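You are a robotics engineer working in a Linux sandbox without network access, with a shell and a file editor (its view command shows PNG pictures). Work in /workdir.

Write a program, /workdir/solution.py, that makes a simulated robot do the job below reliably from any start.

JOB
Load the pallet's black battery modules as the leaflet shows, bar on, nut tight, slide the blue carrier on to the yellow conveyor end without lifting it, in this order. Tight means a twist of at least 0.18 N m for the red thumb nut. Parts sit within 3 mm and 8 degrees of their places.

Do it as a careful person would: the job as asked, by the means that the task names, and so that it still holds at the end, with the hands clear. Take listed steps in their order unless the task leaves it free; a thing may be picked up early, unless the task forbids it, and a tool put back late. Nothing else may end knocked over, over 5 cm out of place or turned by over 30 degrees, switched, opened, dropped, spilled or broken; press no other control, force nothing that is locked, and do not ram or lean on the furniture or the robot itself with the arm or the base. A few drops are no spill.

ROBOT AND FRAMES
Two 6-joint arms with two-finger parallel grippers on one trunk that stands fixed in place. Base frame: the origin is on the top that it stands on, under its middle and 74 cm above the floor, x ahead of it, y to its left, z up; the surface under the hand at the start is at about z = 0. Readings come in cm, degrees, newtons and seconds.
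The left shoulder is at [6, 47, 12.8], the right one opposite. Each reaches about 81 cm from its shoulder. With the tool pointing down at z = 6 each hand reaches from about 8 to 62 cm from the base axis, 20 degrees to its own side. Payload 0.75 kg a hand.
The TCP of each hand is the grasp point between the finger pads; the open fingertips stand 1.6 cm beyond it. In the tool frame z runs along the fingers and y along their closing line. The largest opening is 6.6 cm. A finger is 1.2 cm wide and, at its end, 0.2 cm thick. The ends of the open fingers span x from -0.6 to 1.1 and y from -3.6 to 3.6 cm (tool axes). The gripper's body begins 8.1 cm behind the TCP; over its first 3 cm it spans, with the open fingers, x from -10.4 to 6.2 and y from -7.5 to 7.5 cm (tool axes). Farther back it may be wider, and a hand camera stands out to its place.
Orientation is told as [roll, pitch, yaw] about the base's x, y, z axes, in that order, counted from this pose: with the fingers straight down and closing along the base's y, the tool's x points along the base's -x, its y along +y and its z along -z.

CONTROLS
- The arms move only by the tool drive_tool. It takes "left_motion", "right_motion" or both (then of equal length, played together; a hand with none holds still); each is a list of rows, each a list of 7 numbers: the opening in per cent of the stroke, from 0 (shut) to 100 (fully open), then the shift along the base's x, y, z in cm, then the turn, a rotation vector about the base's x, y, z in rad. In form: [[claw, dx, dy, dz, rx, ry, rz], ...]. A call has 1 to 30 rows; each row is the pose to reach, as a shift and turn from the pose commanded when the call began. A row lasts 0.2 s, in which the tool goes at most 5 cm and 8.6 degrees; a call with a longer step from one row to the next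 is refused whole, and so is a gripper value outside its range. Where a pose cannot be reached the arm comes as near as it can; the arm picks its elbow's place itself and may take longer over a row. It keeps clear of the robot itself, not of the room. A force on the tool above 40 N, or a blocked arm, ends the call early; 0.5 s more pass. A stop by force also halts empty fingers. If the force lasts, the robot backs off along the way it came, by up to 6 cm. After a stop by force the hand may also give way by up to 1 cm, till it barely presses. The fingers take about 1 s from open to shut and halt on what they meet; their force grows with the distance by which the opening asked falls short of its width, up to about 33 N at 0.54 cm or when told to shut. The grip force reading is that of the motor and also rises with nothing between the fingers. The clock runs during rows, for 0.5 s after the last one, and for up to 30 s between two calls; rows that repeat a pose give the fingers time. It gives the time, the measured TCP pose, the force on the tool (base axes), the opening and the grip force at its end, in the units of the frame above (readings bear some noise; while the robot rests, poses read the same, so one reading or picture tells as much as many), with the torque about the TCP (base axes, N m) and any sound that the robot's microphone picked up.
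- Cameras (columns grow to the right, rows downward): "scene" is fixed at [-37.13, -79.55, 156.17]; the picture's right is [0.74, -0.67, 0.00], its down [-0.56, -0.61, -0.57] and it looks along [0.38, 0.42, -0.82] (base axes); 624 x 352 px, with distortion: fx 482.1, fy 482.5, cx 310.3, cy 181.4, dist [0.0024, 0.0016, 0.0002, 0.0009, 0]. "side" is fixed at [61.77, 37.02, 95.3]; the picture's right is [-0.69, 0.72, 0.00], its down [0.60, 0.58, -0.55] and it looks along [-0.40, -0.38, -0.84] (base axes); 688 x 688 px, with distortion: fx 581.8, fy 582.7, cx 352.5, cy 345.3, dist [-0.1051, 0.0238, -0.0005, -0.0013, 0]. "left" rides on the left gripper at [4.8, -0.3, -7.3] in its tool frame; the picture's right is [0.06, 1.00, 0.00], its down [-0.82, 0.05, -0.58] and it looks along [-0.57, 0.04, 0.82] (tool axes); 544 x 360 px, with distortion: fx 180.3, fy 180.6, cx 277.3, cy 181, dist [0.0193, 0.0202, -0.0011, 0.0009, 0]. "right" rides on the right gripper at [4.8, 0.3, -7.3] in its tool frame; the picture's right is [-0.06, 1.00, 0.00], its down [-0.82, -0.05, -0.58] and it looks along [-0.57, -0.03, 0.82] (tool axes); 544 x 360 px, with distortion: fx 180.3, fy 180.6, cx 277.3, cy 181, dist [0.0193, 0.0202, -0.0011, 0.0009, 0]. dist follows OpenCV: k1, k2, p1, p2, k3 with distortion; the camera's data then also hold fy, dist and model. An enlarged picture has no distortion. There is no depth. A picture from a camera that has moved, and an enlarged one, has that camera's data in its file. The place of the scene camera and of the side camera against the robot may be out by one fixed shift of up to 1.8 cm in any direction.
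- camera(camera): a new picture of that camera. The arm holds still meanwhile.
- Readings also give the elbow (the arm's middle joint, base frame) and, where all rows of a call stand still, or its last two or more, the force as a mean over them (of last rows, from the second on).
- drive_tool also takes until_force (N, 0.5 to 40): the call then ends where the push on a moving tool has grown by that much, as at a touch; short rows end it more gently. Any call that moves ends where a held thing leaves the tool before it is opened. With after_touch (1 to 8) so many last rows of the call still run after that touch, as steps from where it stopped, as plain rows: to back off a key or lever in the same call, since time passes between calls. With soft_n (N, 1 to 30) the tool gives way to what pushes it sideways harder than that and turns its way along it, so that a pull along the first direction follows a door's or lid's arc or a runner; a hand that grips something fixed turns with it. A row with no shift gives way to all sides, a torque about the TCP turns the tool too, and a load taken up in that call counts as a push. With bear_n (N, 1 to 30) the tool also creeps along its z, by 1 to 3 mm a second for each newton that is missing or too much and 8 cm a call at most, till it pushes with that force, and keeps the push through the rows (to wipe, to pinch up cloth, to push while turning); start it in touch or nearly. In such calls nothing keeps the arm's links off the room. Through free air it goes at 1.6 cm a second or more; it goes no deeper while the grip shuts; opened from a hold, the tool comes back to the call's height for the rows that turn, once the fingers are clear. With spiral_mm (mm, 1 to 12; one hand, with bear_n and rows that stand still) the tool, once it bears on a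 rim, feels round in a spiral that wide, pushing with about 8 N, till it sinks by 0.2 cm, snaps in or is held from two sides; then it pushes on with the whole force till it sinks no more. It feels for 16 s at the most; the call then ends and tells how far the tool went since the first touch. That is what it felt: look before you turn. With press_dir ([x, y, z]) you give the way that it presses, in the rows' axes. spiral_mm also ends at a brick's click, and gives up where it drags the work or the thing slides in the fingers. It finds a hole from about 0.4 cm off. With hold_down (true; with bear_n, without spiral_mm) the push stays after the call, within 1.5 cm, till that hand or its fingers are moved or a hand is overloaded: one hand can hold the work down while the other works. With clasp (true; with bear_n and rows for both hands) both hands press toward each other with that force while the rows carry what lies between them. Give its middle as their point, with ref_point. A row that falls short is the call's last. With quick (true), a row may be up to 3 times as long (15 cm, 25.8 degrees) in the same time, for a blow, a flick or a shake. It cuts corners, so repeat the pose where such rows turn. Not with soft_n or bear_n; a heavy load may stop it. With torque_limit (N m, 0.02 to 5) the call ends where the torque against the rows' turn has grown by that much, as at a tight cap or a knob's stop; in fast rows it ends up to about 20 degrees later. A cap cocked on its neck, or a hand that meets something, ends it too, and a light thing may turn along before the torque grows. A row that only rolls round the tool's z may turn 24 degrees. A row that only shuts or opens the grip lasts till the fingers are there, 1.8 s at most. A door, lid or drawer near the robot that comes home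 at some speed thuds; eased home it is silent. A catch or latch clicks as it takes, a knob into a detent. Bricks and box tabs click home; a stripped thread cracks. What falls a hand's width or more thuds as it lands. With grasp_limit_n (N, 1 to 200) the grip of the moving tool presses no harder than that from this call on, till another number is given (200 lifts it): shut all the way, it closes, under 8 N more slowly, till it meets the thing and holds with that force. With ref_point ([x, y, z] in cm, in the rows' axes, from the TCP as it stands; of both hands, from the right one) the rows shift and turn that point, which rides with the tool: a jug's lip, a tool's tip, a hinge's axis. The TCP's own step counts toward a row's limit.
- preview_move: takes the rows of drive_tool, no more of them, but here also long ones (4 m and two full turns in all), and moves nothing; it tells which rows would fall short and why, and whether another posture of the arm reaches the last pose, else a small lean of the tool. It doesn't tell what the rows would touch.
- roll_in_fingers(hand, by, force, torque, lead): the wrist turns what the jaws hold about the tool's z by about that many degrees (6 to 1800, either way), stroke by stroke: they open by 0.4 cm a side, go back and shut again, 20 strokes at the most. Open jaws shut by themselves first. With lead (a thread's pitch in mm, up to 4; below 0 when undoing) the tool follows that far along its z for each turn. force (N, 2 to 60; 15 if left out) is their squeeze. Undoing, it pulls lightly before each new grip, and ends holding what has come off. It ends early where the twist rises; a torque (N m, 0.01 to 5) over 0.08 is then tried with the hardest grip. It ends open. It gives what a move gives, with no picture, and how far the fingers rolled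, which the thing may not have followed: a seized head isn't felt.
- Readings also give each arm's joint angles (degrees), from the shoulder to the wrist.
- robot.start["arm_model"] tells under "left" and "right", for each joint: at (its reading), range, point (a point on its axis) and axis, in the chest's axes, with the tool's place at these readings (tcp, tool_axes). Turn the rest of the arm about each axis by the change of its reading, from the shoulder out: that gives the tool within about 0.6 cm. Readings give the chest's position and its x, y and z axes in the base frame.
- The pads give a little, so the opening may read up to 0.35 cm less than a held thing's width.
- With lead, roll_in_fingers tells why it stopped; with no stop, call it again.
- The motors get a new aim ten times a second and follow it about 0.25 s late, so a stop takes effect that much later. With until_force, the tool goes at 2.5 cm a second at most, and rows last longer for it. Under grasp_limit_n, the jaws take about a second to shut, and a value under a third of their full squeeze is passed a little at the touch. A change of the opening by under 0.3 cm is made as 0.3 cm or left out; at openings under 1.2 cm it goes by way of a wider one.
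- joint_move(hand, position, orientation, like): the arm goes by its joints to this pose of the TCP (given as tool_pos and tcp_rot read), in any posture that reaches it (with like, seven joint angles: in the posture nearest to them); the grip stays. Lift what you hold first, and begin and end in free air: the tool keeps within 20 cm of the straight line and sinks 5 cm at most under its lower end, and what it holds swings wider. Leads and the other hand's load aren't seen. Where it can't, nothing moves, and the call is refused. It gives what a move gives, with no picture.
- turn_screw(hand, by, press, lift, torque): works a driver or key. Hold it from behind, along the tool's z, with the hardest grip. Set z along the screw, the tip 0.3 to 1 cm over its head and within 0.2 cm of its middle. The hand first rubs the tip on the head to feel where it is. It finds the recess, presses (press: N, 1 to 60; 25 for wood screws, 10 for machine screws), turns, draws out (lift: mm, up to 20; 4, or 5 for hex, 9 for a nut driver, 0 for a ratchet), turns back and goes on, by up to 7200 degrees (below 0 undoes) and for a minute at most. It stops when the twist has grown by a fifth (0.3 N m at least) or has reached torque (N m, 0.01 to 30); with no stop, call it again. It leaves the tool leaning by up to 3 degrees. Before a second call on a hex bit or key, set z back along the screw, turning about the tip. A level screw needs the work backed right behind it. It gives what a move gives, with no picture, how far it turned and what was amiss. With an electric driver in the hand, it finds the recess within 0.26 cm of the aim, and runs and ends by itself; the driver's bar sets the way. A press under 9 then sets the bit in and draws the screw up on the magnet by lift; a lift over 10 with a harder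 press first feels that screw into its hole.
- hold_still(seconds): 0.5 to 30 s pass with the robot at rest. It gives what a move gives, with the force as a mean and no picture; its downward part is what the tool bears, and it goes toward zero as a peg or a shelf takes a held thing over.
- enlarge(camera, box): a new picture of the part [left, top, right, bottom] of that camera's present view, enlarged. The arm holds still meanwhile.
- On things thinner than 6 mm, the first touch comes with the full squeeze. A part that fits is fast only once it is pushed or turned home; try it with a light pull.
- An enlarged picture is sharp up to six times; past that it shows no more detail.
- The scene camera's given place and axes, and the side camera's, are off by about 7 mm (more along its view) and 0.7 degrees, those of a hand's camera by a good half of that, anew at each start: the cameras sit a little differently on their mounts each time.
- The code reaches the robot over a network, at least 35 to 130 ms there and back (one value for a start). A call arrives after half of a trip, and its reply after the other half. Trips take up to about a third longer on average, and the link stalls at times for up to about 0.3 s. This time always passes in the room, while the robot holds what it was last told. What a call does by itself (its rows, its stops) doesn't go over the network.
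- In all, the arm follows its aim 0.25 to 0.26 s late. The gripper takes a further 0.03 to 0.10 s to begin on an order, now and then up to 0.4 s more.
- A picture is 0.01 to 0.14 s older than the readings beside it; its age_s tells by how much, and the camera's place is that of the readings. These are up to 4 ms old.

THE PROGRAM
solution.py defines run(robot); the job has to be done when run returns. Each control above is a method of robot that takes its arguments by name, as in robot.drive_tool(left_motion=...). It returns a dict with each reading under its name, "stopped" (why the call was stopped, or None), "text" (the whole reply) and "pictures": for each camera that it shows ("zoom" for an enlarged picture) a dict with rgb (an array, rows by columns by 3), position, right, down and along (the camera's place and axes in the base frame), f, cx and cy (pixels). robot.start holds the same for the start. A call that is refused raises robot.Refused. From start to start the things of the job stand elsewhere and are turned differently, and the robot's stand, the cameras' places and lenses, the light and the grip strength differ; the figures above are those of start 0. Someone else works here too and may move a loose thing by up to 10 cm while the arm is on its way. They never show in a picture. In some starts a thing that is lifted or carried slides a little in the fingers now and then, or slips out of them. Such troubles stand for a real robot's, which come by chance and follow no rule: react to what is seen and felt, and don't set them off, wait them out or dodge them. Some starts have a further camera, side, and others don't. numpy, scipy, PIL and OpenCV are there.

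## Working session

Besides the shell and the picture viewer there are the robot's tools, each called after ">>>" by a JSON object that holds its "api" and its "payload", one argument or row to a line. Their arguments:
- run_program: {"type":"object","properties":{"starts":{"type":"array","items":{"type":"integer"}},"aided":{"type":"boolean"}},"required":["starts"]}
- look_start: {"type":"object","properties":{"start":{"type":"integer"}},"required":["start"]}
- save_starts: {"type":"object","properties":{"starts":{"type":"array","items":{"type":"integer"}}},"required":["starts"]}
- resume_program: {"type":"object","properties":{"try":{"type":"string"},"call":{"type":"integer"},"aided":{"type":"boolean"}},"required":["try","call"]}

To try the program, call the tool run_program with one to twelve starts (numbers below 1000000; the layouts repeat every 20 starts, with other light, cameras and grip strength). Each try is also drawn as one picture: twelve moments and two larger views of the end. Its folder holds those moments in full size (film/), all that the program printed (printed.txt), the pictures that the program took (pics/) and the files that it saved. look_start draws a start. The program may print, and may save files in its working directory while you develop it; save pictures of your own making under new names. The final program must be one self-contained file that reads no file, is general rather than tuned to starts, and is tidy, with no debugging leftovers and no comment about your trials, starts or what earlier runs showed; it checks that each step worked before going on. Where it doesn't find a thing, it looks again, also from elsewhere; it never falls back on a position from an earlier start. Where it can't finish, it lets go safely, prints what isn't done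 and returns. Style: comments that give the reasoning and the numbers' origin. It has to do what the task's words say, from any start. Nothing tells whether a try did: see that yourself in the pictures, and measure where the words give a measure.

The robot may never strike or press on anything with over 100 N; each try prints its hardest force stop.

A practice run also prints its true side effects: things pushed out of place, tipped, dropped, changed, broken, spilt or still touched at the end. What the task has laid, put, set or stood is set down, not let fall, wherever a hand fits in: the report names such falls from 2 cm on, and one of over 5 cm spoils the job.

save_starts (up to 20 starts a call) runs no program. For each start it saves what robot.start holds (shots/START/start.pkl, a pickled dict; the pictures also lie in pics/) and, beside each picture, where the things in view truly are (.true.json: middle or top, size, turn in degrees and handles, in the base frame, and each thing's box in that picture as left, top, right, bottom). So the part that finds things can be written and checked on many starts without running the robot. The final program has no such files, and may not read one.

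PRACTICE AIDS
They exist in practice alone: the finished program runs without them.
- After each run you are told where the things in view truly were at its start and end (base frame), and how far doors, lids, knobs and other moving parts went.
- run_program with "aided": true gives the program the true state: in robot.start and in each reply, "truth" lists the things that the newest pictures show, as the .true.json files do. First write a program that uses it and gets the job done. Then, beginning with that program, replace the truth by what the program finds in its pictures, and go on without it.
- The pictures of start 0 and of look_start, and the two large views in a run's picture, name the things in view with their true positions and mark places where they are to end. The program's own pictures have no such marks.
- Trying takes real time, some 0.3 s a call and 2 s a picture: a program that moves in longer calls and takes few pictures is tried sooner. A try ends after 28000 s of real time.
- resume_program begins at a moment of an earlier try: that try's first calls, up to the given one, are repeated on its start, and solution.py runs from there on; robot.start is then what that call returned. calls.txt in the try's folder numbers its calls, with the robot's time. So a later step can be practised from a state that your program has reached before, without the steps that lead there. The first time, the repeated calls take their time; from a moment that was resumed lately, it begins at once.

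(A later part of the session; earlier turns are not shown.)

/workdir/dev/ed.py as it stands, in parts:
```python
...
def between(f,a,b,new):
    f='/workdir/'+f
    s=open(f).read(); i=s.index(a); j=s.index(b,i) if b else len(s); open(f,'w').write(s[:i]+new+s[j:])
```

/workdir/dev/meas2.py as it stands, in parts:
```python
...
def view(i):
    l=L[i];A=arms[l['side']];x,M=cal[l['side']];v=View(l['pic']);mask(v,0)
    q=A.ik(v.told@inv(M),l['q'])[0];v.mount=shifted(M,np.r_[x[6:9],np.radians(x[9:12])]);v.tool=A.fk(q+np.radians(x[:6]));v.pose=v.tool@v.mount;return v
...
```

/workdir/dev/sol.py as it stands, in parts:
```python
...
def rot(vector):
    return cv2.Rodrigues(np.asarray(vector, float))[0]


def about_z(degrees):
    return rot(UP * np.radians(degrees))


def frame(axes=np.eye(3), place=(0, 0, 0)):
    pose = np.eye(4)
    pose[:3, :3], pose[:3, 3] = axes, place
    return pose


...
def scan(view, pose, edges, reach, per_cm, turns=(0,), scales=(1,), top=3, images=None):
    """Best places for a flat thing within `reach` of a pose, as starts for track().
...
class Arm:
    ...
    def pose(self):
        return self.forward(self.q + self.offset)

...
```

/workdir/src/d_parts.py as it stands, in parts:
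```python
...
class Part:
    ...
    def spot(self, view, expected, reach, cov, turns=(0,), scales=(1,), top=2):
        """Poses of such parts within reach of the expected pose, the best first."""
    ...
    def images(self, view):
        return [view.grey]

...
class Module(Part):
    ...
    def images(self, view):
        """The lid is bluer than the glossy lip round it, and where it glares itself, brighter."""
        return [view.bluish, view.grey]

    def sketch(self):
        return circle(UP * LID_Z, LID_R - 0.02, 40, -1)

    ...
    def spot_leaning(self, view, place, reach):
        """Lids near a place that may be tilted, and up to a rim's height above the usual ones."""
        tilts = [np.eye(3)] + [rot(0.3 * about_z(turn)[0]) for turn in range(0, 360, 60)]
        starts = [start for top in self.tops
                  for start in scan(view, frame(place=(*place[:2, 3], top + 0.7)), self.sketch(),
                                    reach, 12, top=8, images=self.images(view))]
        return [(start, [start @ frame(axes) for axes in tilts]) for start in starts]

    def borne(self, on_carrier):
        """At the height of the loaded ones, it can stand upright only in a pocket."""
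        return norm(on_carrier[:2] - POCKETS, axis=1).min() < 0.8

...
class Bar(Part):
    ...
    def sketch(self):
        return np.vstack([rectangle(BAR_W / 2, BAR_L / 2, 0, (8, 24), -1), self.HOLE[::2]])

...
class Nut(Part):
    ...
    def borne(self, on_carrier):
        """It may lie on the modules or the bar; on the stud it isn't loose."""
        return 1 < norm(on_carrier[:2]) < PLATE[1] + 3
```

```bash
cd /workdir && cat src/f_handler.py
```

```text
# ---------------------------------------------------------------------------------------------
# Finding, taking and carrying a part

class Handler(Cell):
    HOVER = 1.5             # a carried part waits this far above its place for the last look

    def note(self, part, view, middle, reach):
        """Bring the list of loose parts up to date with what a view shows round a pose.

        A module's lip looks like the lid of a nearer one, so on a line of sight the lowest counts.
        """
        seen, eye = [], view.pose[:3, 3]
        taken = [self.seat(pocket) for pocket in self.loaded if part is self.module]
        for top in sorted(part.tops):
            plane = frame(place=(*middle[:2, 3], top))
            for pose in part.spot(view, plane, reach, part.STANDING, part.turns, top=12):
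                sight = unit(pose[:3, 3] - eye)
                borne = top <= TRAY_TOP or part.borne(at(inv(self.carrier), pose[:3, 3]))
                if borne and all(norm(np.cross(sight, other[:3, 3] - eye)) > MODULE_R
                                 for other in seen + taken):
                    seen.append(part.standing(view, pose))
        if part is self.module:
            part.loose = seen + [old for old in part.loose
                                 if all(apart(old, new) > 4 for new in seen)]
        elif seen:
            part.loose = seen[:1]
        return seen

    def hints(self, part):
        """Places to look at: above all those where a whole picture suggests such a part."""
        if part is self.module:
            yield from self.patches(self.left, (35, 0, 70), is_brown, 5, 80)
            # One that has fallen may have rolled off along either side of the conveyor.
            yield from (frame(place=(x, y, 0)) for x, y in product((15, 42), (-36, 36, 0)))
        elif part is self.nut:
            yield from self.patches(self.right, (15, 50, -15), is_red, part.tops[0], 2.5)
        else:
            plane = frame(place=(35, -20, part.tops[0]))
            for view in self.overviews(self.right, (30, 60, 0)):
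                yield from scan(view, plane, part.sketch(), 32, 4, part.turns, top=2)

    def missing(self, part):
        return (len(POCKETS) - len(self.loaded) if part is self.module else 1) - len(part.loose)

    def look_for(self, part, place, steps):
        """Look down at these steps from a place until no part is missing; gives the pictures."""
        reach, views = 16 if part is self.module else 9, []
        for step in steps:
            if self.missing(part) <= 0:
                break
            middle = frame(place[:3, :3], (*at(place, (*step, 0))[:2], part.tops[0]))
            views.append(self.look_down(self.nearer(middle)[0], middle, min(reach, 15)))
            self.note(part, views[-1], middle, reach)
        return views

    def survey(self, part):
        for place in list(part.lost):
            self.search(part, place)
        for place in () if part.loose else self.hints(part):
            steps = [(0, 0), (-5, 0), (5, 0)] if part is self.module else [(0, 0)]
            self.look_for(part, place, steps)
            if part.loose:
                return
            if part is self.module:
                self.search(part, place)
        if not part.loose:
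            raise Trouble(f"no {part.name} is to be seen")

    def search(self, part, place):
        """Look round where a part went missing: it may have been moved, or have fallen."""
        place = frame(place=place[:3, 3])
        part.mark_lost(place)
        views = self.look_for(part, place, [(0, 0), (-11, 0), (11, 0), (0, -15), (0, 15)])
        if part is self.module and self.missing(part) > 0:
            for guess in self.spot_fallen(views, place, 24, 0.38)[:3]:
                self.set_upright(guess)
        if self.missing(part) <= 0:
            part.lost, self.fallen.loose = [], []

    def spot_fallen(self, views, place, reach, least):
        """Poses of fallen modules in these views, with all that is known to stand masked out."""
        for view, (top, radius, length) in product(views, self.cylinders()):
            view.cover(at(top, np.vstack([circle(-UP * down, radius, 12, 1)[:, :3]
                                          for down in (0, length)])))
        found = self.fallen.find(views, place, reach, least)
        self.fallen.loose = found + [old for old in self.fallen.loose if apart(old, place) > reach]
        return found

    def set_upright(self, place):
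        """If a module lies near a place, get it back on its foot, if need be on the bench."""
        for _ in range(5):
            place = frame(place=(*place[:2, 3], TRAY_RIM))
            views = self.look_for(self.module, place, [(0, 0)])
            if self.missing(self.module) <= 0:
                return
            for turn in range(0, 360, 90):
                aside = place @ frame(about_z(turn)) @ frame(place=(0, 12, 0))
                views.append(self.look_down(self.nearer(place)[0], aside, 20))
            # A lid on top, or the groove by the foot, tells a module from other black things.
            found = self.spot_fallen(views, place, 7, 0.42)
            lids = [lid for pose, view in product(found, views) if tilt(pose) > 55
                    for lid in self.module.spot(view, self.fallen.top(pose), 1.5, Part.LEANING)]
            ends = [pose @ frame(about_z(turn)) for pose, turn in product(found, (0, 180))]
            grooves = [self.fallen.groove(views, end) for end in ends]
            if not lids and max(grooves, default=0) < 0.25:
                return
            self.pallet = pallet_edge(views[0], place)
            pose = lids[0] if lids else ends[np.argmax(grooves)]
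            arm = self.stand_on_bench(pose) if lids else (
                self.turn_over(pose) or self.lay_on_bench(pose)
                or self.turn_over(pose, -1) or self.turn_over(pose, 1))
            if not arm:
                if pose[2, 3] > RIM_Z and apart(pose, self.carrier) < PLATE[1]:
                    raise Trouble("a module is stuck on the carrier")
                break
            place, self.fallen.loose = arm.pose, self.others_fallen(pose)
        # One that can't be got at now may lie free once its neighbours are loaded.
        self.module.mark_lost(place)

    def stand_on_bench(self, top):
        """Move a module that leans or stands on a rim; gives the arm that did it, if one can."""
        part = self.module
        for arm in self.nearer(top):
            spot = self.bench_place(part) @ frame(about_z(heading(top)))
            if plan := self.plan(arm, part, top, spot):
                grip = plan[0]
                closer = part.spot(self.hover(arm, part, top, grip), top, 1.5, part.LEANING)
                self.grasp(arm, part, closer[0] if closer else top, grip)
                self.set_down(arm, spot)
                return arm
        return None

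    def others_fallen(self, lying):
        return [other for other in self.fallen.loose if apart(other, lying) > MODULE_R]

    def straddle(self, arm, tool):
        """Feel the way down to a fallen module with open fingers."""
        arm.opening = self.fallen.opening
        self.go(arm, raised(tool, 4))
        arm.move(tool, speed=0.5, until_force=15)
        arm.settle(tool, within=0.2)

    def guide(self, arm, way, pinched=True):
        """Lead a fallen module along a way and let go."""
        if pinched:     # twice 2.5 N just bear its weight, and let it swing between the pads
            arm.grip(self.fallen.width - SQUEEZE, force=2.5)
        if not pinched or arm.holds(self.fallen.width):
            arm.move(*way, speed=1.2, pressing=True)
            arm.move(arm.pose, pressing=True)
        arm.grip(self.fallen.opening)
        arm.move(raised(arm.pose, 5), speed=2)

    def turn_over(self, lying, side=0):
        """Tip a module on to its foot, or roll it to a side; gives the arm that did it, if one can.

        That takes level ground. Its weight turns it in the pinch only if that is close to its lid.
        """
        part, pillars = self.fallen, self.pillars(lying)
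        after = at(lying, [(3 * side, 0 if side else -MODULE_H / 2 - MODULE_R, -MODULE_R)])
        if tilt(lying) > 1 or lying[2, 3] > RIM_Z or clearance(after, pillars) < MODULE_R + 0.7:
            return None
        for arm, (_, grip) in product(self.nearer(lying), part.grips(lying)):
            way = part.sweep(lying, grip, side) if side else part.arc(lying, grip, 1.5)
            if all(arm.reaches(pose) and self.room(part, pose, pillars) > -0.2 for pose in way):
                self.straddle(arm, way[0])
                self.guide(arm, way[1:], pinched=not side)
                return arm
        return None

    def lay_on_bench(self, lying):
        """Lay a module down between mast and conveyor; gives the arm that did it, if one can."""
        part, slope = self.fallen, tilt(lying)
        if lying[2, 1] < 0:
            lying = lying @ frame(about_z(180))
        # Level, it balances at its middle; steep, it hangs from its upper end.
        above_middle = MODULE_R * np.sin(np.radians(slope))
        source = levelled(lying @ frame(place=(0, above_middle, 0.2)))
        others = self.module.loose + self.others_fallen(lying)
        for arm, y in product(self.nearer(source), (-8, -16, 0)):
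            spot = frame(place=((MAST_R + self.carrier[0, 3] - RAIL_X) / 2, y, MODULE_R))
            if all(apart(spot, other) > 9 for other in others) and (
                    plan := self.plan(arm, part, source, spot)):
                grip, spot = plan
                way = part.arc(spot, grip, MODULE_H / 2 - above_middle)[round(slope / 15)::-1]
                self.straddle(arm, source @ grip)
                arm.grip(part.width - SQUEEZE)
                if arm.holds(part.width):
                    self.go(arm, raised(way[0], 1.5), self.carry_height(part, source, spot))
                    arm.move(way[0], speed=0.5, pressing=True)
                self.guide(arm, way)
                return arm
        return None

    def carry_height(self, part, source, target):
        """Height for a part's top at which it clears all that stands near its way."""
        way = np.linspace(source[:2, 3], target[:2, 3], 60)
        tops = [top for x, y, radius, top in self.pillars(source)
                if norm(way - (x, y), axis=1).min() < radius + part.radius + 1.5]
        if part in (self.bar, self.nut):    # the fingertips hang nearly as low as these flat parts
            tops.append(RIM_Z + STUD_TOP)
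        return max(tops + [RIM_Z]) + 1.8 + part.height

    def room(self, part, tool, pillars):
        near = pillars[norm(pillars[:, :2] - tool[:2, 3], axis=1) < 20]
        return clearance(at(tool, gripper_points(part.opening)), near) if len(near) else 9.0

    def plan(self, arm, part, source, target):
        """The grip with most room at both ends, and the target as turned for it; or None."""
        pillars, height = self.pillars(source), self.carry_height(part, source, target)
        options = []
        for cost, grip in part.grips(source):
            for turned in (target @ frame(about_z(turn)) for turn in part.symmetry):
                ends = [source @ grip, turned @ grip]
                highs = [raised(end, height - pose[2, 3])
                         for end, pose in zip(ends, (source, turned))]
                if not all(map(arm.may_reach, ends + highs)):
                    continue
                room = min(self.room(part, end, pillars) for end in ends)
                twist = sum(abs(heading(end) + 40 * arm.sign) for end in ends)
                strain = max(max(map(arm.stretch, highs)) - 58, 0)      # leave reach to correct
                if room > 0.2:
                    options.append((cost + 3 * max(0.9 - room, 0) + 0.002 * twist + 0.4 * strain,
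                                    grip, turned, ends + highs))
        for _, grip, turned, poses in sorted(options, key=lambda option: option[0]):
            if all(map(arm.reaches, poses)):
                return grip, turned
        return None

    def bench_place(self, part):
        """A free spot that both arms reach, between the mast and the conveyor."""
        x = min((MAST_R + self.carrier[0, 3] - RAIL_X) / 2 + 2, 15)
        spots = [frame(place=(x, y, part.height)) for y in (-3, -5, -1, -7, 1, 3)]
        others = self.module.loose + self.fallen.loose
        return max(spots, key=lambda spot: min([apart(spot, other) for other in others] + [13]))

    def hover(self, arm, part, source, grip):
        """A picture of a part from just above, between the open fingers."""
        arm.opening = part.opening
        self.go(arm, source @ backed_off(grip, 2.2))
        around = circle(UP * 0, 8 if part is self.module else 4, 12, 1)[:, :3]
        return arm.look(at(source, around), margin=0)

    def grasp(self, arm, part, source, grip):
        arm.move(source @ backed_off(grip, 0.7), source @ grip, speed=2.5)
        arm.settle(source @ grip, within=0.2 if part is self.module else 0.1)
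        in_hand = inv(arm.pose) @ source
        arm.grip(part.width - SQUEEZE)
        if not arm.holds(part.width):
            raise Mishap("the fingers missed it")
        arm.held, arm.in_hand, part.source = part, in_hand, source

    def take(self, arm, part, source, grip):
        """Look at a part again, and grasp it; False if it doesn't stand as planned."""
        view = self.hover(arm, part, source, grip)
        seen = self.note(part, view, source, 11 if part is self.module else 3)
        part.loose = [other for other in part.loose if other is not source]
        seen = [pose for pose in seen if norm(gap(source, pose)[:3]) < 1.2]
        if not seen:
            if self.missing(part) > 0:
                raise Mishap("it is no longer where it was")
            return False
        found = min((seen[0] @ frame(about_z(turn)) for turn in part.symmetry),
                    key=lambda pose: norm(gap(source, pose)[3:]))
        if part is self.nut:
            found = frame(source[:3, :3], found[:3, 3])
        if (norm(gap(source, found)[3:]) > np.radians(8)
                or self.room(part, found @ grip, self.pillars(found)) < 0.1):
            return False
        part.loose = [other for other in part.loose if other is not seen[0]]
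        self.grasp(arm, part, found, grip)
        return True

    def see_held(self, arm, points=np.zeros((0, 3))):
        """A picture of the held part and of these points; brings arm.in_hand up to date.

        Between two pads a part slides along them, or swings about their closing line.
        """
        part, expected = arm.held, arm.pose @ arm.in_hand
        view = arm.look(np.vstack([at(expected, part.span()), points]), widest=part.widest)
        for swing in (0, 15, -15):
            guess = arm.pose @ frame(rot([0, np.radians(swing), 0])) @ arm.in_hand
            seen = part.spot(view, guess, 2, part.HELD, part.held_turns, np.linspace(0.8, 1.1, 7))
            if seen:
                arm.in_hand = inv(arm.pose) @ seen[0]
                break
        return view

    def carry(self, arm, goal):
        """Carry the held part over everything in between to above a pose, and look at it there."""
        source = arm.pose @ arm.in_hand
        height = self.carry_height(arm.held, source, goal)
        above = arm.holding(raised(goal, height - goal[2, 3]))
        self.go(arm, above, above[2, 3])
        self.see_held(arm)

    def let_go(self, arm):
        """Ease the push first, or the hand would spring on when the fingers open."""
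        part = arm.held
        arm.move(arm.pose, pressing=True)
        arm.grip(part.opening)
        arm.move(raised(arm.pose, part.depths[0] + 1.5), speed=2.5)

    def set_down(self, arm, spot):
        """Stand the held part on the bench."""
        part = arm.held
        self.carry(arm, spot)
        arm.move(arm.holding(raised(spot, self.HOVER)))
        arm.press(arm.holding(spot), 5)
        spot = levelled(arm.pose @ arm.in_hand)
        self.let_go(arm)
        part.loose.append(spot)

    def put_aside(self, arm):
        """Free a hand: a module is stood on the bench, turned as it is; the others go back."""
        part, turn = arm.held, levelled(arm.pose @ arm.in_hand)[:3, :3]
        spot = frame(turn, self.bench_place(part)[:3, 3]) if part is self.module else part.source
        self.set_down(arm, spot)

    def recover(self, arm, part):
        """After a mishap, free the hand and see how things stand."""
        if arm.held:
            self.put_aside(arm)
            self.find_again()
        else:
            for hand in self.arms:
                hand.grip(part.opening)
            self.search(part, arm.pose)

    def choose(self, part, target):
        """The next move as (arm, source, goal, plan): to the target, or else to the bench.

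        One that is in the way has to go first; then one on the bench, to free that. A wrist can't
        turn a module right round in one go, so the last resort is to set it down turned half way.
        """
        near, far = self.nearer(target)
        bench = self.bench_place(part)
        sources = [pose for pose in part.loose if apart(pose, target) < part.width] or part.loose
        for source in sorted(sources, key=lambda pose: (pose[2, 3] > part.height + 2,
                                                        apart(pose, target))):
            half_way = bench @ frame(about_z(heading(source) / 2))
            for arm, goal in [(near, target), (far, target), (far, bench), (near, bench),
                              (far, half_way), (near, half_way)]:
                if plan := self.plan(arm, part, source, goal):
                    return arm, source, goal, plan
        raise Trouble(f"a {part.name} stands where no hand can take it")

    def fetch(self, part, on_carrier, fit):
        """Bring a part to its place on the carrier and have fit(arm, place) put it in."""
        arm, troubled = self.left, False
        for _ in range(12):
            try:
                if troubled:
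                    self.recover(arm, part)
                    troubled = False
                if not part.loose:
                    self.survey(part)
                target = self.carrier @ frame(place=on_carrier)
                arm, source, goal, (grip, turned) = self.choose(part, target)
                if self.take(arm, part, source, grip):
                    if goal is target:
                        return fit(arm, turned)
                    self.set_down(arm, turned)
            except Mishap as mishap:
                print(f"The {part.name}: {mishap}.")
                troubled = True
        raise Trouble(f"the {part.name} couldn't be brought to its place")
```

```bash
cd /workdir && cat src/g_job.py; cat dev/lean1.py dev/exp_t.py dev/state.py dev/exp_slip.py
```

```text
# ---------------------------------------------------------------------------------------------
# The job

class Job(Handler):
    TWIST = 0.26            # N m: well over the 0.18 asked for; the pads slip at about 0.33
    STROKE_END = 150        # degrees: the wrist turns from minus this to plus this, of its 175

    def insert_module(self, pocket, arm, seat):
        """Aim the module's foot at the pocket, both seen in one picture, and press it home."""
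        self.carry(arm, seat)
        for _ in range(3):
            tool = arm.holding(seat)
            if not arm.may_reach(tool) or self.room(self.module, tool, self.pillars(seat)) < 0:
                raise Mishap("it sits askew in the fingers")
            arm.move(arm.holding(raised(seat, POCKET_DEPTH + self.HOVER)), speed=3)
            view = self.see_held(arm, at(seat, circle(-UP * SEAT_Z, 7, 8, 1)[:, :3]))
            carrier = self.see_carrier(view, [(arm.pose @ arm.in_hand, MODULE_R, MODULE_H)])
            if carrier is None:
                raise Mishap("its pocket isn't where it was")
            seat = self.seat(pocket, carrier)
            foot = at(arm.in_hand, -UP * MODULE_H)
            arm.settle(arm.holding(raised(seat, POCKET_DEPTH + 0.6)), foot, 0.12)
            arm.press(arm.holding(seat), 7)
            self.see_held(arm)
            # On the rim it would stand 1.4 cm or more too high.
            if abs((arm.pose @ arm.in_hand)[2, 3] - seat[2, 3]) < 0.5:
                self.let_go(arm)
                self.loaded.append(pocket)
                return
        raise Mishap("it won't go into its pocket")

    def check_module(self, pocket, view):
        """Strike a module off unless this view, or one from elsewhere, shows it seated."""
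        part, seat = self.module, self.seat(pocket)
        others = (self.look_down(self.nearer(seat)[0], seat @ frame(place=step), 8)
                  for step in ((0, 0, 0), (-3, 5, 0)))
        for view in chain([view], others):
            for seen in part.spot(view, seat, 1.5, part.STANDING)[:1]:
                if norm(gap(seat, seen)[:3]) < 0.6 and abs(heading(inv(seat) @ seen)) < 6:
                    return
        self.loaded.remove(pocket)
        self.search(part, seat)

    def load_modules(self):
        """Fill the pockets, then look at all of them; what is amiss is taken and put in again."""
        for _ in range(3):
            for pocket, (x, y) in enumerate(POCKETS):
                if pocket not in self.loaded:
                    self.fetch(self.module, (x, y, SEAT_Z), partial(self.insert_module, pocket))
            view, self.module.loose = self.find_again(), []
            for pocket in range(len(POCKETS)):
                self.check_module(pocket, view)
            if len(self.loaded) == len(POCKETS):
                return
        raise Trouble("the modules don't all sit as the leaflet shows")

    def aim_at_stud(self, arm, place, aside, aheads):
        """Hold the part beside and ahead of the stud, to see that; gives the place, corrected."""
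        on_carrier = inv(self.carrier) @ place
        forward = about_z(heading(arm.holding(place)))[:, 0]
        for ahead in aheads:
            self.carry(arm, frame(place=ahead * forward + (aside, 0, 0)) @ place)
            if self.see_stud(arm):
                return self.carrier @ on_carrier
        raise Mishap("the stud isn't where it was")

    def lay_bar(self, arm, place):
        """The hole clears the stud by 2.5 mm a side; then the post's chamfer leads it home."""
        over = STUD_TOP - SEAT_Z
        for force in (9, 13, 17):
            place = self.aim_at_stud(arm, place, -5.2, (0.5, -0.7, 2.0))
            arm.move(arm.holding(raised(place, over + self.HOVER)), speed=2)
            arm.settle(arm.holding(raised(place, over + 0.7)), arm.in_hand[:3, 3], 0.12)
            arm.press(arm.holding(place), force)
            self.see_held(arm)
            # On the chamfer it would lie 0.65 cm or more too high.
            if abs((arm.pose @ arm.in_hand)[2, 3] - place[2, 3]) < 0.35:
                self.let_go(arm)
                return
        raise Mishap("it won't go over the post")

    def fit_bar(self):
        self.fetch(self.bar, (0, 0, SEAT_Z + BAR_T), self.lay_bar)

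    def start_nut(self, arm, place):
        """Slip the nut over the stud as far as its thread, and screw it down."""
        for force in (6, 8, 10):
            place = self.aim_at_stud(arm, place, 0, (1.8, 3.0, 4.2))
            arm.move(arm.holding(raised(place, 0.8)), speed=1.5)
            arm.settle(arm.holding(raised(place, 0.45)), at(arm.in_hand, -UP * NUT_H), 0.05)
            arm.press(arm.holding(raised(place, -NUT_FREE)), force)
            self.see_held(arm)
            nut = arm.pose @ arm.in_hand
            if nut[2, 3] < place[2, 3] - NUT_FREE / 2 and apart(nut, place) < 0.4:
                try:
                    return self.tighten(arm, nut)
                finally:
                    arm.grip(self.nut.opening)
                    arm.move(raised(arm.pose, 4), speed=2.5)
                    arm.roll(-arm.wrist)
        raise Mishap("it won't go over the stud")

    def see_nut(self, arm, nut):
        """The nut on the stud, seen between the open fingers, or else from higher up."""
        for _ in range(3):
            view = arm.look(at(nut, circle(UP * 0, 2.4, 8, 1)[:, :3]))
            seen = self.nut.spot(view, levelled(nut), 1.6, self.nut.STANDING,
                                 scales=(0.92, 1, 1.08))
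            if seen:
                return levelled(seen[0])
            arm.move(raised(arm.pose, 1.5))
        raise Mishap("it isn't on the stud")

    def grip_nut(self, arm, nut):
        """Centre the open fingers over the nut before they go down round it; gives its pose."""
        for _ in range(3):
            nut = self.see_nut(arm, nut)
            tool = frame(tool_axes(heading(arm.pose)), nut[:3, 3] + UP * TIP_Z)
            try:
                arm.settle(raised(tool, 0.3), within=0.3)
                arm.settle(raised(tool, -self.nut.depths[0]), within=0.13)
            except Mishap:
                arm.move(raised(arm.pose, 1.5))
                continue
            arm.grip(self.nut.width - SQUEEZE)
            return nut
        raise Trouble("the fingers don't get round the nut")

    def pull_tight(self, arm, friction):
        """Turn the seated nut on in small steps; gives the greatest twist beyond the friction."""
        best, readings = 0, [0]
        while best < self.TWIST and len(readings) < 14 and arm.wrist < 168:
            arm.roll(5)                     # the twist grows by about 0.01 N m a degree
            readings.append(arm.twist - friction)
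            best = max(best, np.mean(readings[-2:]))    # two readings halve the noise
            if readings[-1] < best - 0.1:
                break                       # the pads have slipped over a lobe
        return best

    def tighten(self, arm, nut):
        """Run the held nut down by strokes of the wrist, each centred anew, and pull it tight."""
        part, friction, pulls = self.nut, [0.05], []
        seated = RIM_Z + CLAMPED_Z
        for _ in range(18):                 # its 8 mm of M8 thread take 8 strokes
            low = nut[2, 3] < seated + 0.45
            if arm.roll(self.STROKE_END - arm.wrist, torque_limit=0.12):
                friction.append(arm.twist)
            elif low:
                pulls.append(self.pull_tight(arm, np.median(friction)))
            else:
                arm.roll(-40)               # it binds far above the bar: ease it, and go on
            arm.move(arm.pose, pressing=True)
            arm.grip(part.opening)
            arm.move(raised(arm.pose, 1))   # so that the fingertips don't sweep the bar round
            # A weak grip slips short of the twist aimed at; then twice 0.19 N m has to do.
            if pulls and (pulls[-1] > self.TWIST - 0.04 or sum(pull > 0.19 for pull in pulls) > 1):
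                if self.see_nut(arm, nut)[2, 3] > seated + 0.35:
                    break
                print(f"The nut is down on the bar, and tight with {max(pulls):.2f} N m.")
                return
            arm.roll(-self.STROKE_END - arm.wrist)
            nut = self.grip_nut(arm, nut)
            # Until the thread has caught, the nut has to be pushed on to it; then the hand only
            # follows it, by the 1 mm that a stroke takes it down.
            if nut[2, 3] > seated + 0.6:
                arm.press(arm.pose, 5)
            else:
                arm.move(raised(arm.pose, -0.1), pressing=True)
        raise Trouble("the nut doesn't come tight on the bar")

    def fit_nut(self):
        self.fetch(self.nut, (0, 0, STUD_TOP + NUT_H), self.start_nut)

    def find_end(self, arm):
        """The carrier's place at the yellow stop, looked for down the conveyor."""
        for along in (-2.5, -1.7, -3.3):
            middle = self.carrier @ frame(place=(0, along * PLATE[1], STOP_Z - RIM_Z))
            view = self.look_down(arm, middle, 22)
            for _, outline in blobs(view, middle[:3, 3], 28, is_yellow)[:3]:
                x, y = ((outline - middle[:2, 3]) @ middle[:2, :2]).T
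                # Only the stop lies between the rails. Its back is the edge that nothing mirrors.
                across = y[abs(x) < 5]
                back = across[across < across.min(initial=99) + 0.6]
                if len(back) > 25 and view.shows(at(middle, [(0, back.min() - 1, 0)])).all():
                    ahead = back.mean() + STOP_T + PLATE[1]
                    return middle @ frame(place=(0, ahead, RIM_Z - STOP_Z))
        raise Trouble("the yellow end isn't to be seen")

    def follow_nut(self, arm):
        """Find the clamped carrier from above, by the nut on its axis."""
        for along in (0, -10, 10):
            top = self.carrier @ frame(place=(0, along, CLAMPED_Z))
            seen = self.nut.spot(self.look_down(arm, top, 11), top, 11, self.nut.STANDING)
            if seen:
                self.carrier = frame(self.carrier[:3, :3], (*seen[0][:2, 3], RIM_Z))
                return
        raise Trouble("the loaded carrier isn't to be seen")

    def walk(self, arm, end):
        """Hold the carrier by its bar and walk it up to the stop, at the height where it stands."""
        # Across the bar between the two leading pairs of modules, the fingertips just above them.
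        grip = frame(tool_axes(90), (0, (POCKETS[0][1] + POCKETS[1][1]) / 2, SEAT_Z + 0.25 + TIP_Z))
        arm.opening = STROKE
        self.go(arm, raised(self.carrier @ grip, 3))
        nut = self.see_nut(arm, raised(self.carrier, CLAMPED_Z))
        tool = frame(self.carrier[:3, :3], nut[:3, 3] - UP * CLAMPED_Z) @ grip
        arm.move(raised(tool, 1.3), tool, speed=1.5)
        arm.settle(tool, within=0.15)
        arm.grip(BAR_W - SQUEEZE)
        if not arm.holds(BAR_W):
            raise Mishap("the fingers missed the bar")
        in_hand = inv(arm.pose) @ frame(end[:3, :3], (*nut[:2, 3], RIM_Z))
        # 5 cm a second; the last cm at half that, and 0.8 cm of the soft joints' give more.
        for short, speed in (1.0, 1.0), (-0.8, 0.4):
            goal = end @ frame(place=(0, short, -0.1))
            arm.move(goal @ inv(in_hand), speed=speed, pressing=True)
        self.carrier = frame(end[:3, :3], (*(arm.pose @ in_hand)[:2, 3], RIM_Z))

    def send_off(self):
        arm = self.right
        end = self.find_end(arm)
        for _ in range(5):
            self.follow_nut(arm)
            if at(inv(end), self.carrier[:3, 3])[1] < 0.4:
                print("The carrier stands on the yellow end, against the stop.")
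                return
            try:
                self.walk(arm, end)
            except Mishap as mishap:
                print(f"The carrier: {mishap}.")
            arm.grip(STROKE)
            arm.move(raised(arm.pose, 3), speed=1.5)
        raise Trouble("the carrier doesn't stay at the stop")

    def withdraw(self):
        """Set down what a hand still holds, and take both hands clear."""
        for arm in self.arms:
            if arm.held:
                self.put_aside(arm)
        for arm in self.arms:
            arm.grip(max(arm.opening, min(arm.width + 0.9, STROKE)))
            self.park(arm)


def run(robot):
    job = Job(robot)
    steps = [("finding the carrier", job.get_ready), ("loading the modules", job.load_modules),
             ("putting the bar on", job.fit_bar), ("tightening the nut", job.fit_nut),
             ("sliding the carrier", job.send_off)]
    for number, (_, step) in enumerate(steps):
        try:
            step()
        except (Trouble, Mishap, robot.Refused) as trouble:
            print(f"Stopped: {trouble}. Not done: {', '.join(name for name, _ in steps[number:])}.")
            break
    try:
        job.withdraw()
    except (Mishap, robot.Refused) as trouble:
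        print(f"The hands couldn't be taken clear: {trouble}.")
from rebuild import *
import time,rp
from numpy.linalg import norm
m,job,PICS,look,start=rebuild('037_start200')
job.loaded=list(range(6)); job.module.loose=[m.frame(m.about_z(-19),(40.2,34.3,12.6))]
_,C=rp.calls('040_start200')
for c in (4,6,8,10,15,18,20,22,24,26): PICS[1000+c]=C[c-1][2]['pictures']['zoom']
part=job.module
tilts=[np.eye(3)]+[m.rot(0.3*m.about_z(t)[0]) for t in range(0,360,60)]
for c in (199,201,203,205,208,211,1018,1020,1022,1024,1026):
    v=look(job.left if c in(208,1015) else job.right,call=c); t0=time.time(); eye=v.pose[:3,3]; out=[]
    known=[k[0] for k in job.cylinders()[1:]]
    for top in (9,13,15):
        st=m.scan(v,m.frame(place=(23.5,-7,top)),part.sketch(),10,12,top=8,images=part.images(v))
        st=[s for s in st if all(norm(np.cross(m.unit(s[:3,3]-eye),k[:3,3]-eye))>2.3 for k in known)][:2]
        for i,s in enumerate(st):
            for j,ax in enumerate(tilts):
                for p in part.spot(v,s@m.frame(ax),.5,part.LEANING,top=1)[:1]: out.append(f'{top}/{i}/{j} {p[:3,3].round(1)} {p[:2,2].round(2)}')
    print(c,'%.1fs'%(time.time()-t0),len(out),' | '.join(out[:7]))

_lm = Job.load_modules
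def t(s):
    s.right.opening = s.left.opening = 5.5
    s.search(s.module, s.seat(6))
    _lm(s)
Job.load_modules = t


import base64, zlib
SNAP = pickle.loads(zlib.decompress(base64.b64decode('eJzVV31UFNcVB9xFpfiBoomiiCExfIjBRBFU8gawDkoWAtHWUDzrws4yi8vuMjsrIkfFKCjtGJI6PRo1tVXBRA2axDZKjW9FOYmJJiFVEY0i6zd+gOboOWmb2Dfz3owLAq7/tXP2wHvv3nffvb/fvXfelGn+pB/mIz9LxQhBY+AKHeJ8MUKa+NtMJgfDi8Jwq7PQXjJBn2fjmAmFTgtvNnCcoUQUAvUck2ezOnjOmceL60RBK2uKQl+rEausE9N8ysUU31xxtZglRqT5pvmXi2w/QWvkS+yMtMXPFC9WrsHSPoLvdDE9PX32Q/TIf9J8eDG3MiV2Y/zMwHxtOQiqe4Ob1JoJA1tb1s1qfgGcmXW74ujRcmg5G6eZmrwBOguTB3yRtB6IaJugLbQ5rbzI9mUDJC/YQMUHTZqmQmSDK1PK6g2wjnuzFowbe2Zj68A22LLvhb/fK3HD033XHJ1oGUrpRmbPXHW3HUTFTpjLDNwJWj6fffCzoi3gpO5U9o73D8EFMz56f1h7EchcsHP88jI3HBiWsPt4SBvQDc4IiGka7fLp9emQ/XQisFnN415KSCEfY+Nn/Zy7p78VbJ668gjfYgMny1LaDawJCJPXHxx2eDMMDVlgrLm9AjSOWWlqGrQNSjbZEb1Fzf07JG7KiY/hjTELM5IGtMFrTVOunOPccPmFY5fDhgRRfrGlzqBb7WDjN8uKNWtqYfUdx526pVvh/LMFxqZFjUBc1lyYlMvDt8tbbneUuuE7d0OyH4a2gX+wBcy3LV5GzQh9Cmy5opRpffNQtpgZrleqrmzdUnb+YTvQ1VzebVpWDBRzU3a1jc9dOY0i61DRU+TpqQ35gX97vgenOsAr8jOK8sZpwd9iMxgZo1QiaT7IPb+0PshFLeMUtBabzcFIgvm9hvH1vl+i9ybdAT+c8Pku5PRJ1c2N76FnxAyKrENFT5GbpGdcUg9uKmFEehWGYT7ykxG0Dt7A8ZgBB2+z21Fg6YIvL9KKujDAwph4PW+zWfR2m9wZaCrhfn1VTsQDmooalBOBxjT1auBx9JxghECsnmfXczZe1gaXsGM0+CcZKLYZYlz62bg8GToaXpXjNNHgItaiQYei/iviC1fkJMrbl7TStcGlqkkarsIrjDBIVs7nzHZ9sdnIsyJNjcSmhSB8rNmaz3DkaBockOB/byMRFtjMVj7MYM23MCRo3XE5RJoKJw6qZ1IZLjx4tJJ9kQx0LuJ7gGyWseTairG9cf/CrlPJiuEZH98sD92fxQgDOXM+2xX0pH4S6pG0K5zETCUg7cyb5QhGou+BOlRRb8ZxeaBOzHeCHRwjao8GBBDEqeKOijsgKNNQ7EIAIwzG2t0CP4Sc3D3yRPo49LPLCJrxV7tCn9rcOToEvUDgJLtQ2mC7HtjHNspI0y7qNaKcfBiFsaQVgZPHMg4+DMFu5s02KwZTiVKNm4r8swT9GMQr1jcsxs7K6HQoyRgV5745KiXmETqyWFlV9TqJ1UjUgVoAjNAfvZ71hTYjY5GLViMllTzyM/AkTb9KtG9rCkBpulBKj1ueaYpj9Igi+yJSTSxCuxpIKmk5BDyjROJilDwmA9lDV7ZiMbOsF7/lVUo93UR5WOjBLkVW9WW96SIv7VKOKF5Szypn0CRRXENx9jPdizt7+ATxi0qPS1aQnf4urlNZPHkqwXKyopc0HvdCWTw1WMZaTRhkhmQOFvuhRnr/CBIjHpB1tFIvr6AgNYbFZjWnHs8K2OHhJbi5/kF0wbVTqGu+snngoZbtT8qpTuIn7IYt2jfGPXP4EA3aFr6+917ppzT8vvSTXxoK55PdG75wv0Xtf7RbyXssXrLl0KIv9yXQsCI0Y5H+TC0N2h9OSL2+IxTF6O+wmI24cirxgy4FqI+R98yPuIdRUQEE+onJGB2hv9wcPasOqlU3Uqmv4nnuEUz0SRyEukpOpwHxB4uJrrpKQ9VL9GqXO4hUaKy1S0f6QSI9x7MjnZdcTfSsMrUjkXcTa//fri+2pGtluXqvLFfvldWDOJbkvItKl6sEoSmVRuh+LJ5ux83JNXEyuW68itMAi5NCcUG5wrXyiKaoeR67k0jhucKTSYnFxWMxw77VY1EBz6KCN97+UVcwHGXKpaR7Q5ocI56qqJ6wG7jfibk4IKSIBtelMO3badDod8Gn8bNnHtsd9jvXyCk0GOlRVHDFJE3bbGEYK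qrV0X6Bs+o80pX9g0c1sWsxGqSAXOFOgmUkRpdhq7rWD1ArZfnYmOKJVQ2do1XrRzkaO0R0u3PI6RT62c15vJND1Sq9rLSOPMbKyMN+6ov28StzHzQJ6vx5yA7r7uPw2SP3I3KqtmZQrUuCa+m/plE5VfX3I0bNofBHIC7e7u270O7DCeGzS1fegA8/Kb239/VL6oVb3q0x2op7cu7R5nPgW9OpawXRbjB4XsK+Lxddhfhog8Vmze9lt+8Fv/6/H3MO/prmfhp0oxXOMNs6yo+R3b4mdHUqXoavTn55i9HMYZRbCZqVoJlpN5mZpFnxCnyN0hjNju7C1eIzIwwvz42N+jAPxKSMuumOyyb/o8Afv16eCpfqOoevxZcNwZ8zGM0GNNAa8hm9A93acKlmCX24/FxRt8BXZ0efQqtFJ+sVr1LwtzL3h5YvTKQiJbo+eM5VlBjQtM1OecnaiWnpje/m1IL4fAm0dpBtnNaSsXY19Iq1A2v9O4antoHlzYkl8z6ohhXxpxsKJ7mBd6wxOxfMyXrRDWrP6BdlhNZAu77vNyMy2/B3dzPipRIzgTkrmtOJs7/I4BLOTOvkbvpEzqrTqaGGI+uAr27VgIw9InjJus33oDYLPiVn1Sv8nz//Ugh7Tcf66sIIXxZv+cKdfzLmKyKSkvnblewlX5LDQ4L3QIWvulmBftGrK4BXfF0OHn3sCmgDk4Lipn+eVQPw3Fu+6it2/Parl93gN1t2fXRGXwM2XR2943rq/wFf2/iDBct+OteJL0HjQFcmr4tMoipnULJLJm3DHOoB6pT11bleklaz6WjYXu46ZJ+zLF5SfRk+VWvcNFfCuwV+9+mb9w+cdQN+pvjAX3/Zy9aISToLGqomFseMbYGJsrnrKmmV+HJISFvUj9Akk+YUPRtj5c/eNcZ7SVITr4PYzw3gPx/e/V6XS0F59tpc6CVpO/F9F5G21w/9ZNLQM+G/O2ursA==')))
_init = Job.__init__
def init(s, robot):
    now = robot.start
    st = dict(SNAP["start"]); st["pictures"] = {n: dict(p, rgb=np.zeros(p["rgb"])) for n, p in st["pictures"].items()}
    robot.start = st
    _init(s, robot)
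    for arm, d in zip(s.arms, SNAP["arms"]):
        vars(arm).update(d)
        if "t" in now: arm.read(now); arm.command = arm.q + arm.sag(arm.q) / 2; arm.opening = arm.width
    vars(s).update(SNAP["job"])
    for p, l in zip((s.module, s.bar, s.nut), SNAP["loose"]): p.loose = l
Job.__init__ = init
for name in ("get_ready", "load_modules", "fit_bar", "fit_nut", "send_off"):
    if name == 'load_modules': break
    setattr(Job, name, lambda s: None)

# ---- experiment: drop modules on the way, and take pictures of how they come to rest
RNG = np.random.default_rng()
def slip_hook(arm, lo=0.5):
    """The next drive_tool of this arm lets go on the way."""
    rec = arm.robot
    def drive_tool(**k):
        del rec.drive_tool
        key = arm.side + "_motion"; rows = [list(r) for r in k[key]]
        d = np.array([np.hypot(r[1], r[2]) for r in rows])
        want = RNG.uniform(lo, 1.0) * d.max()
        n = max(int(np.argmax(d >= want)), 4)
        rows = rows[:n + 1]
        for r in rows[-3:]: r[0] = 100
        rec.drive_tool(**{key: rows})
        rep = dict(rec.drive_tool(**{key: [[100 * arm.opening / STROKE, 0, 0, 0, 0, 0, 0]]}))
        rep["stopped"] = "the held thing left the tool (experiment)"
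        say("SLIP at row", n, "of", len(k[key]))
        return rep
    rec.drive_tool = drive_tool

_carry = Handler.carry
DROPS = [0]
def carry(s, arm, goal):
    if arm.held is s.module and DROPS[0] < 4 and not s.module.lost and RNG.random() < 0.55 and apart(arm.pose, goal) > 8:
        DROPS[0] += 1
        _go = s.go
        def go(*a):
            del s.go
            s.park(s.right if arm is s.left else s.left)
            slip_hook(arm, 0.35)
            _go(*a)
        s.go = go
    try: _carry(s, arm, goal)
    finally:
        if "drive_tool" in vars(arm.robot): del arm.robot.drive_tool
Handler.carry = carry
for name in ("fit_bar", "fit_nut", "send_off"): setattr(Job, name, lambda s: None)
```

```bash
cd /workdir && cat > /tmp/e.py <<'EOF'
import sys; sys.path.insert(0,'dev')
from ed import *
between('src/d_parts.py','    def spot_leaning(self, view, place, reach):','    def borne(self, on_carrier):','''    def spot_leaning(self, view, place, reach, known):
        """Lids near a place that may be tilted, but for those in line with the known ones."""
        tilts = [np.eye(3)] + [rot(0.3 * about_z(turn)[0]) for turn in range(0, 360, 60)]
        eye, lids = view.pose[:3, 3], []
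        for top in (9, 13, 15):             # leaning on the bench, in the tray, on the carrier
            starts = [start for start in scan(view, frame(place=(*place[:2, 3], top)), self.sketch(),
                                              reach, 12, top=8, images=self.images(view))
                      if not in_line(eye, start, known)]
            for start, axes in product(starts[:2], tilts):
                lids += self.spot(view, start @ frame(axes), 0.5, self.LEANING, top=1)[:1]
        return lids

''')
EOF
cat dev/ed.py; python3 /tmp/e.py; sed -n 98,122p src/d_parts.py
```

```text
def sub(f,a,b,c=1):
    f='/workdir/'+f
    s=open(f).read(); assert s.count(a)>=1,(f,a); open(f,'w').write(s.replace(a,b) if c==0 else s.replace(a,b,c))
def between(f,a,b,new):
    f='/workdir/'+f
    s=open(f).read(); i=s.index(a); j=s.index(b,i) if b else len(s); open(f,'w').write(s[:i]+new+s[j:])

    def spot_leaning(self, view, place, reach, known):
        """Lids near a place that may be tilted, but for those in line with the known ones."""
        tilts = [np.eye(3)] + [rot(0.3 * about_z(turn)[0]) for turn in range(0, 360, 60)]
        eye, lids = view.pose[:3, 3], []
        for top in (9, 13, 15):             # leaning on the bench, in the tray, on the carrier
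            starts = [start for start in scan(view, frame(place=(*place[:2, 3], top)), self.sketch(),
                                              reach, 12, top=8, images=self.images(view))
                      if not in_line(eye, start, known)]
            for start, axes in product(starts[:2], tilts):
                lids += self.spot(view, start @ frame(axes), 0.5, self.LEANING, top=1)[:1]
        return lids

    def borne(self, on_carrier):
        """At the height of the loaded ones, it can stand upright only in a pocket."""
        return norm(on_carrier[:2] - POCKETS, axis=1).min() < 0.8

    def turned(self, view, pose):
        """The pose turned by less than a quarter turn, so that y runs along the lid's rib."""
        angles = np.arange(-90, 90, 1.0)
        strip = np.stack(np.broadcast_arrays(np.linspace(-0.3, 0.3, 25)[:, None],
                                             np.linspace(-1.35, 1.35, 40), LID_Z + 0.04), axis=-1)
        pixels = view.pix(at(pose, np.array([strip @ about_z(angle).T for angle in angles])))
        # Averaged along the rib's own direction, its two edges stay sharpest.
        score = sum((np.diff(sample(image, pixels).mean(axis=2), axis=1) ** 2).sum(axis=1)
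```

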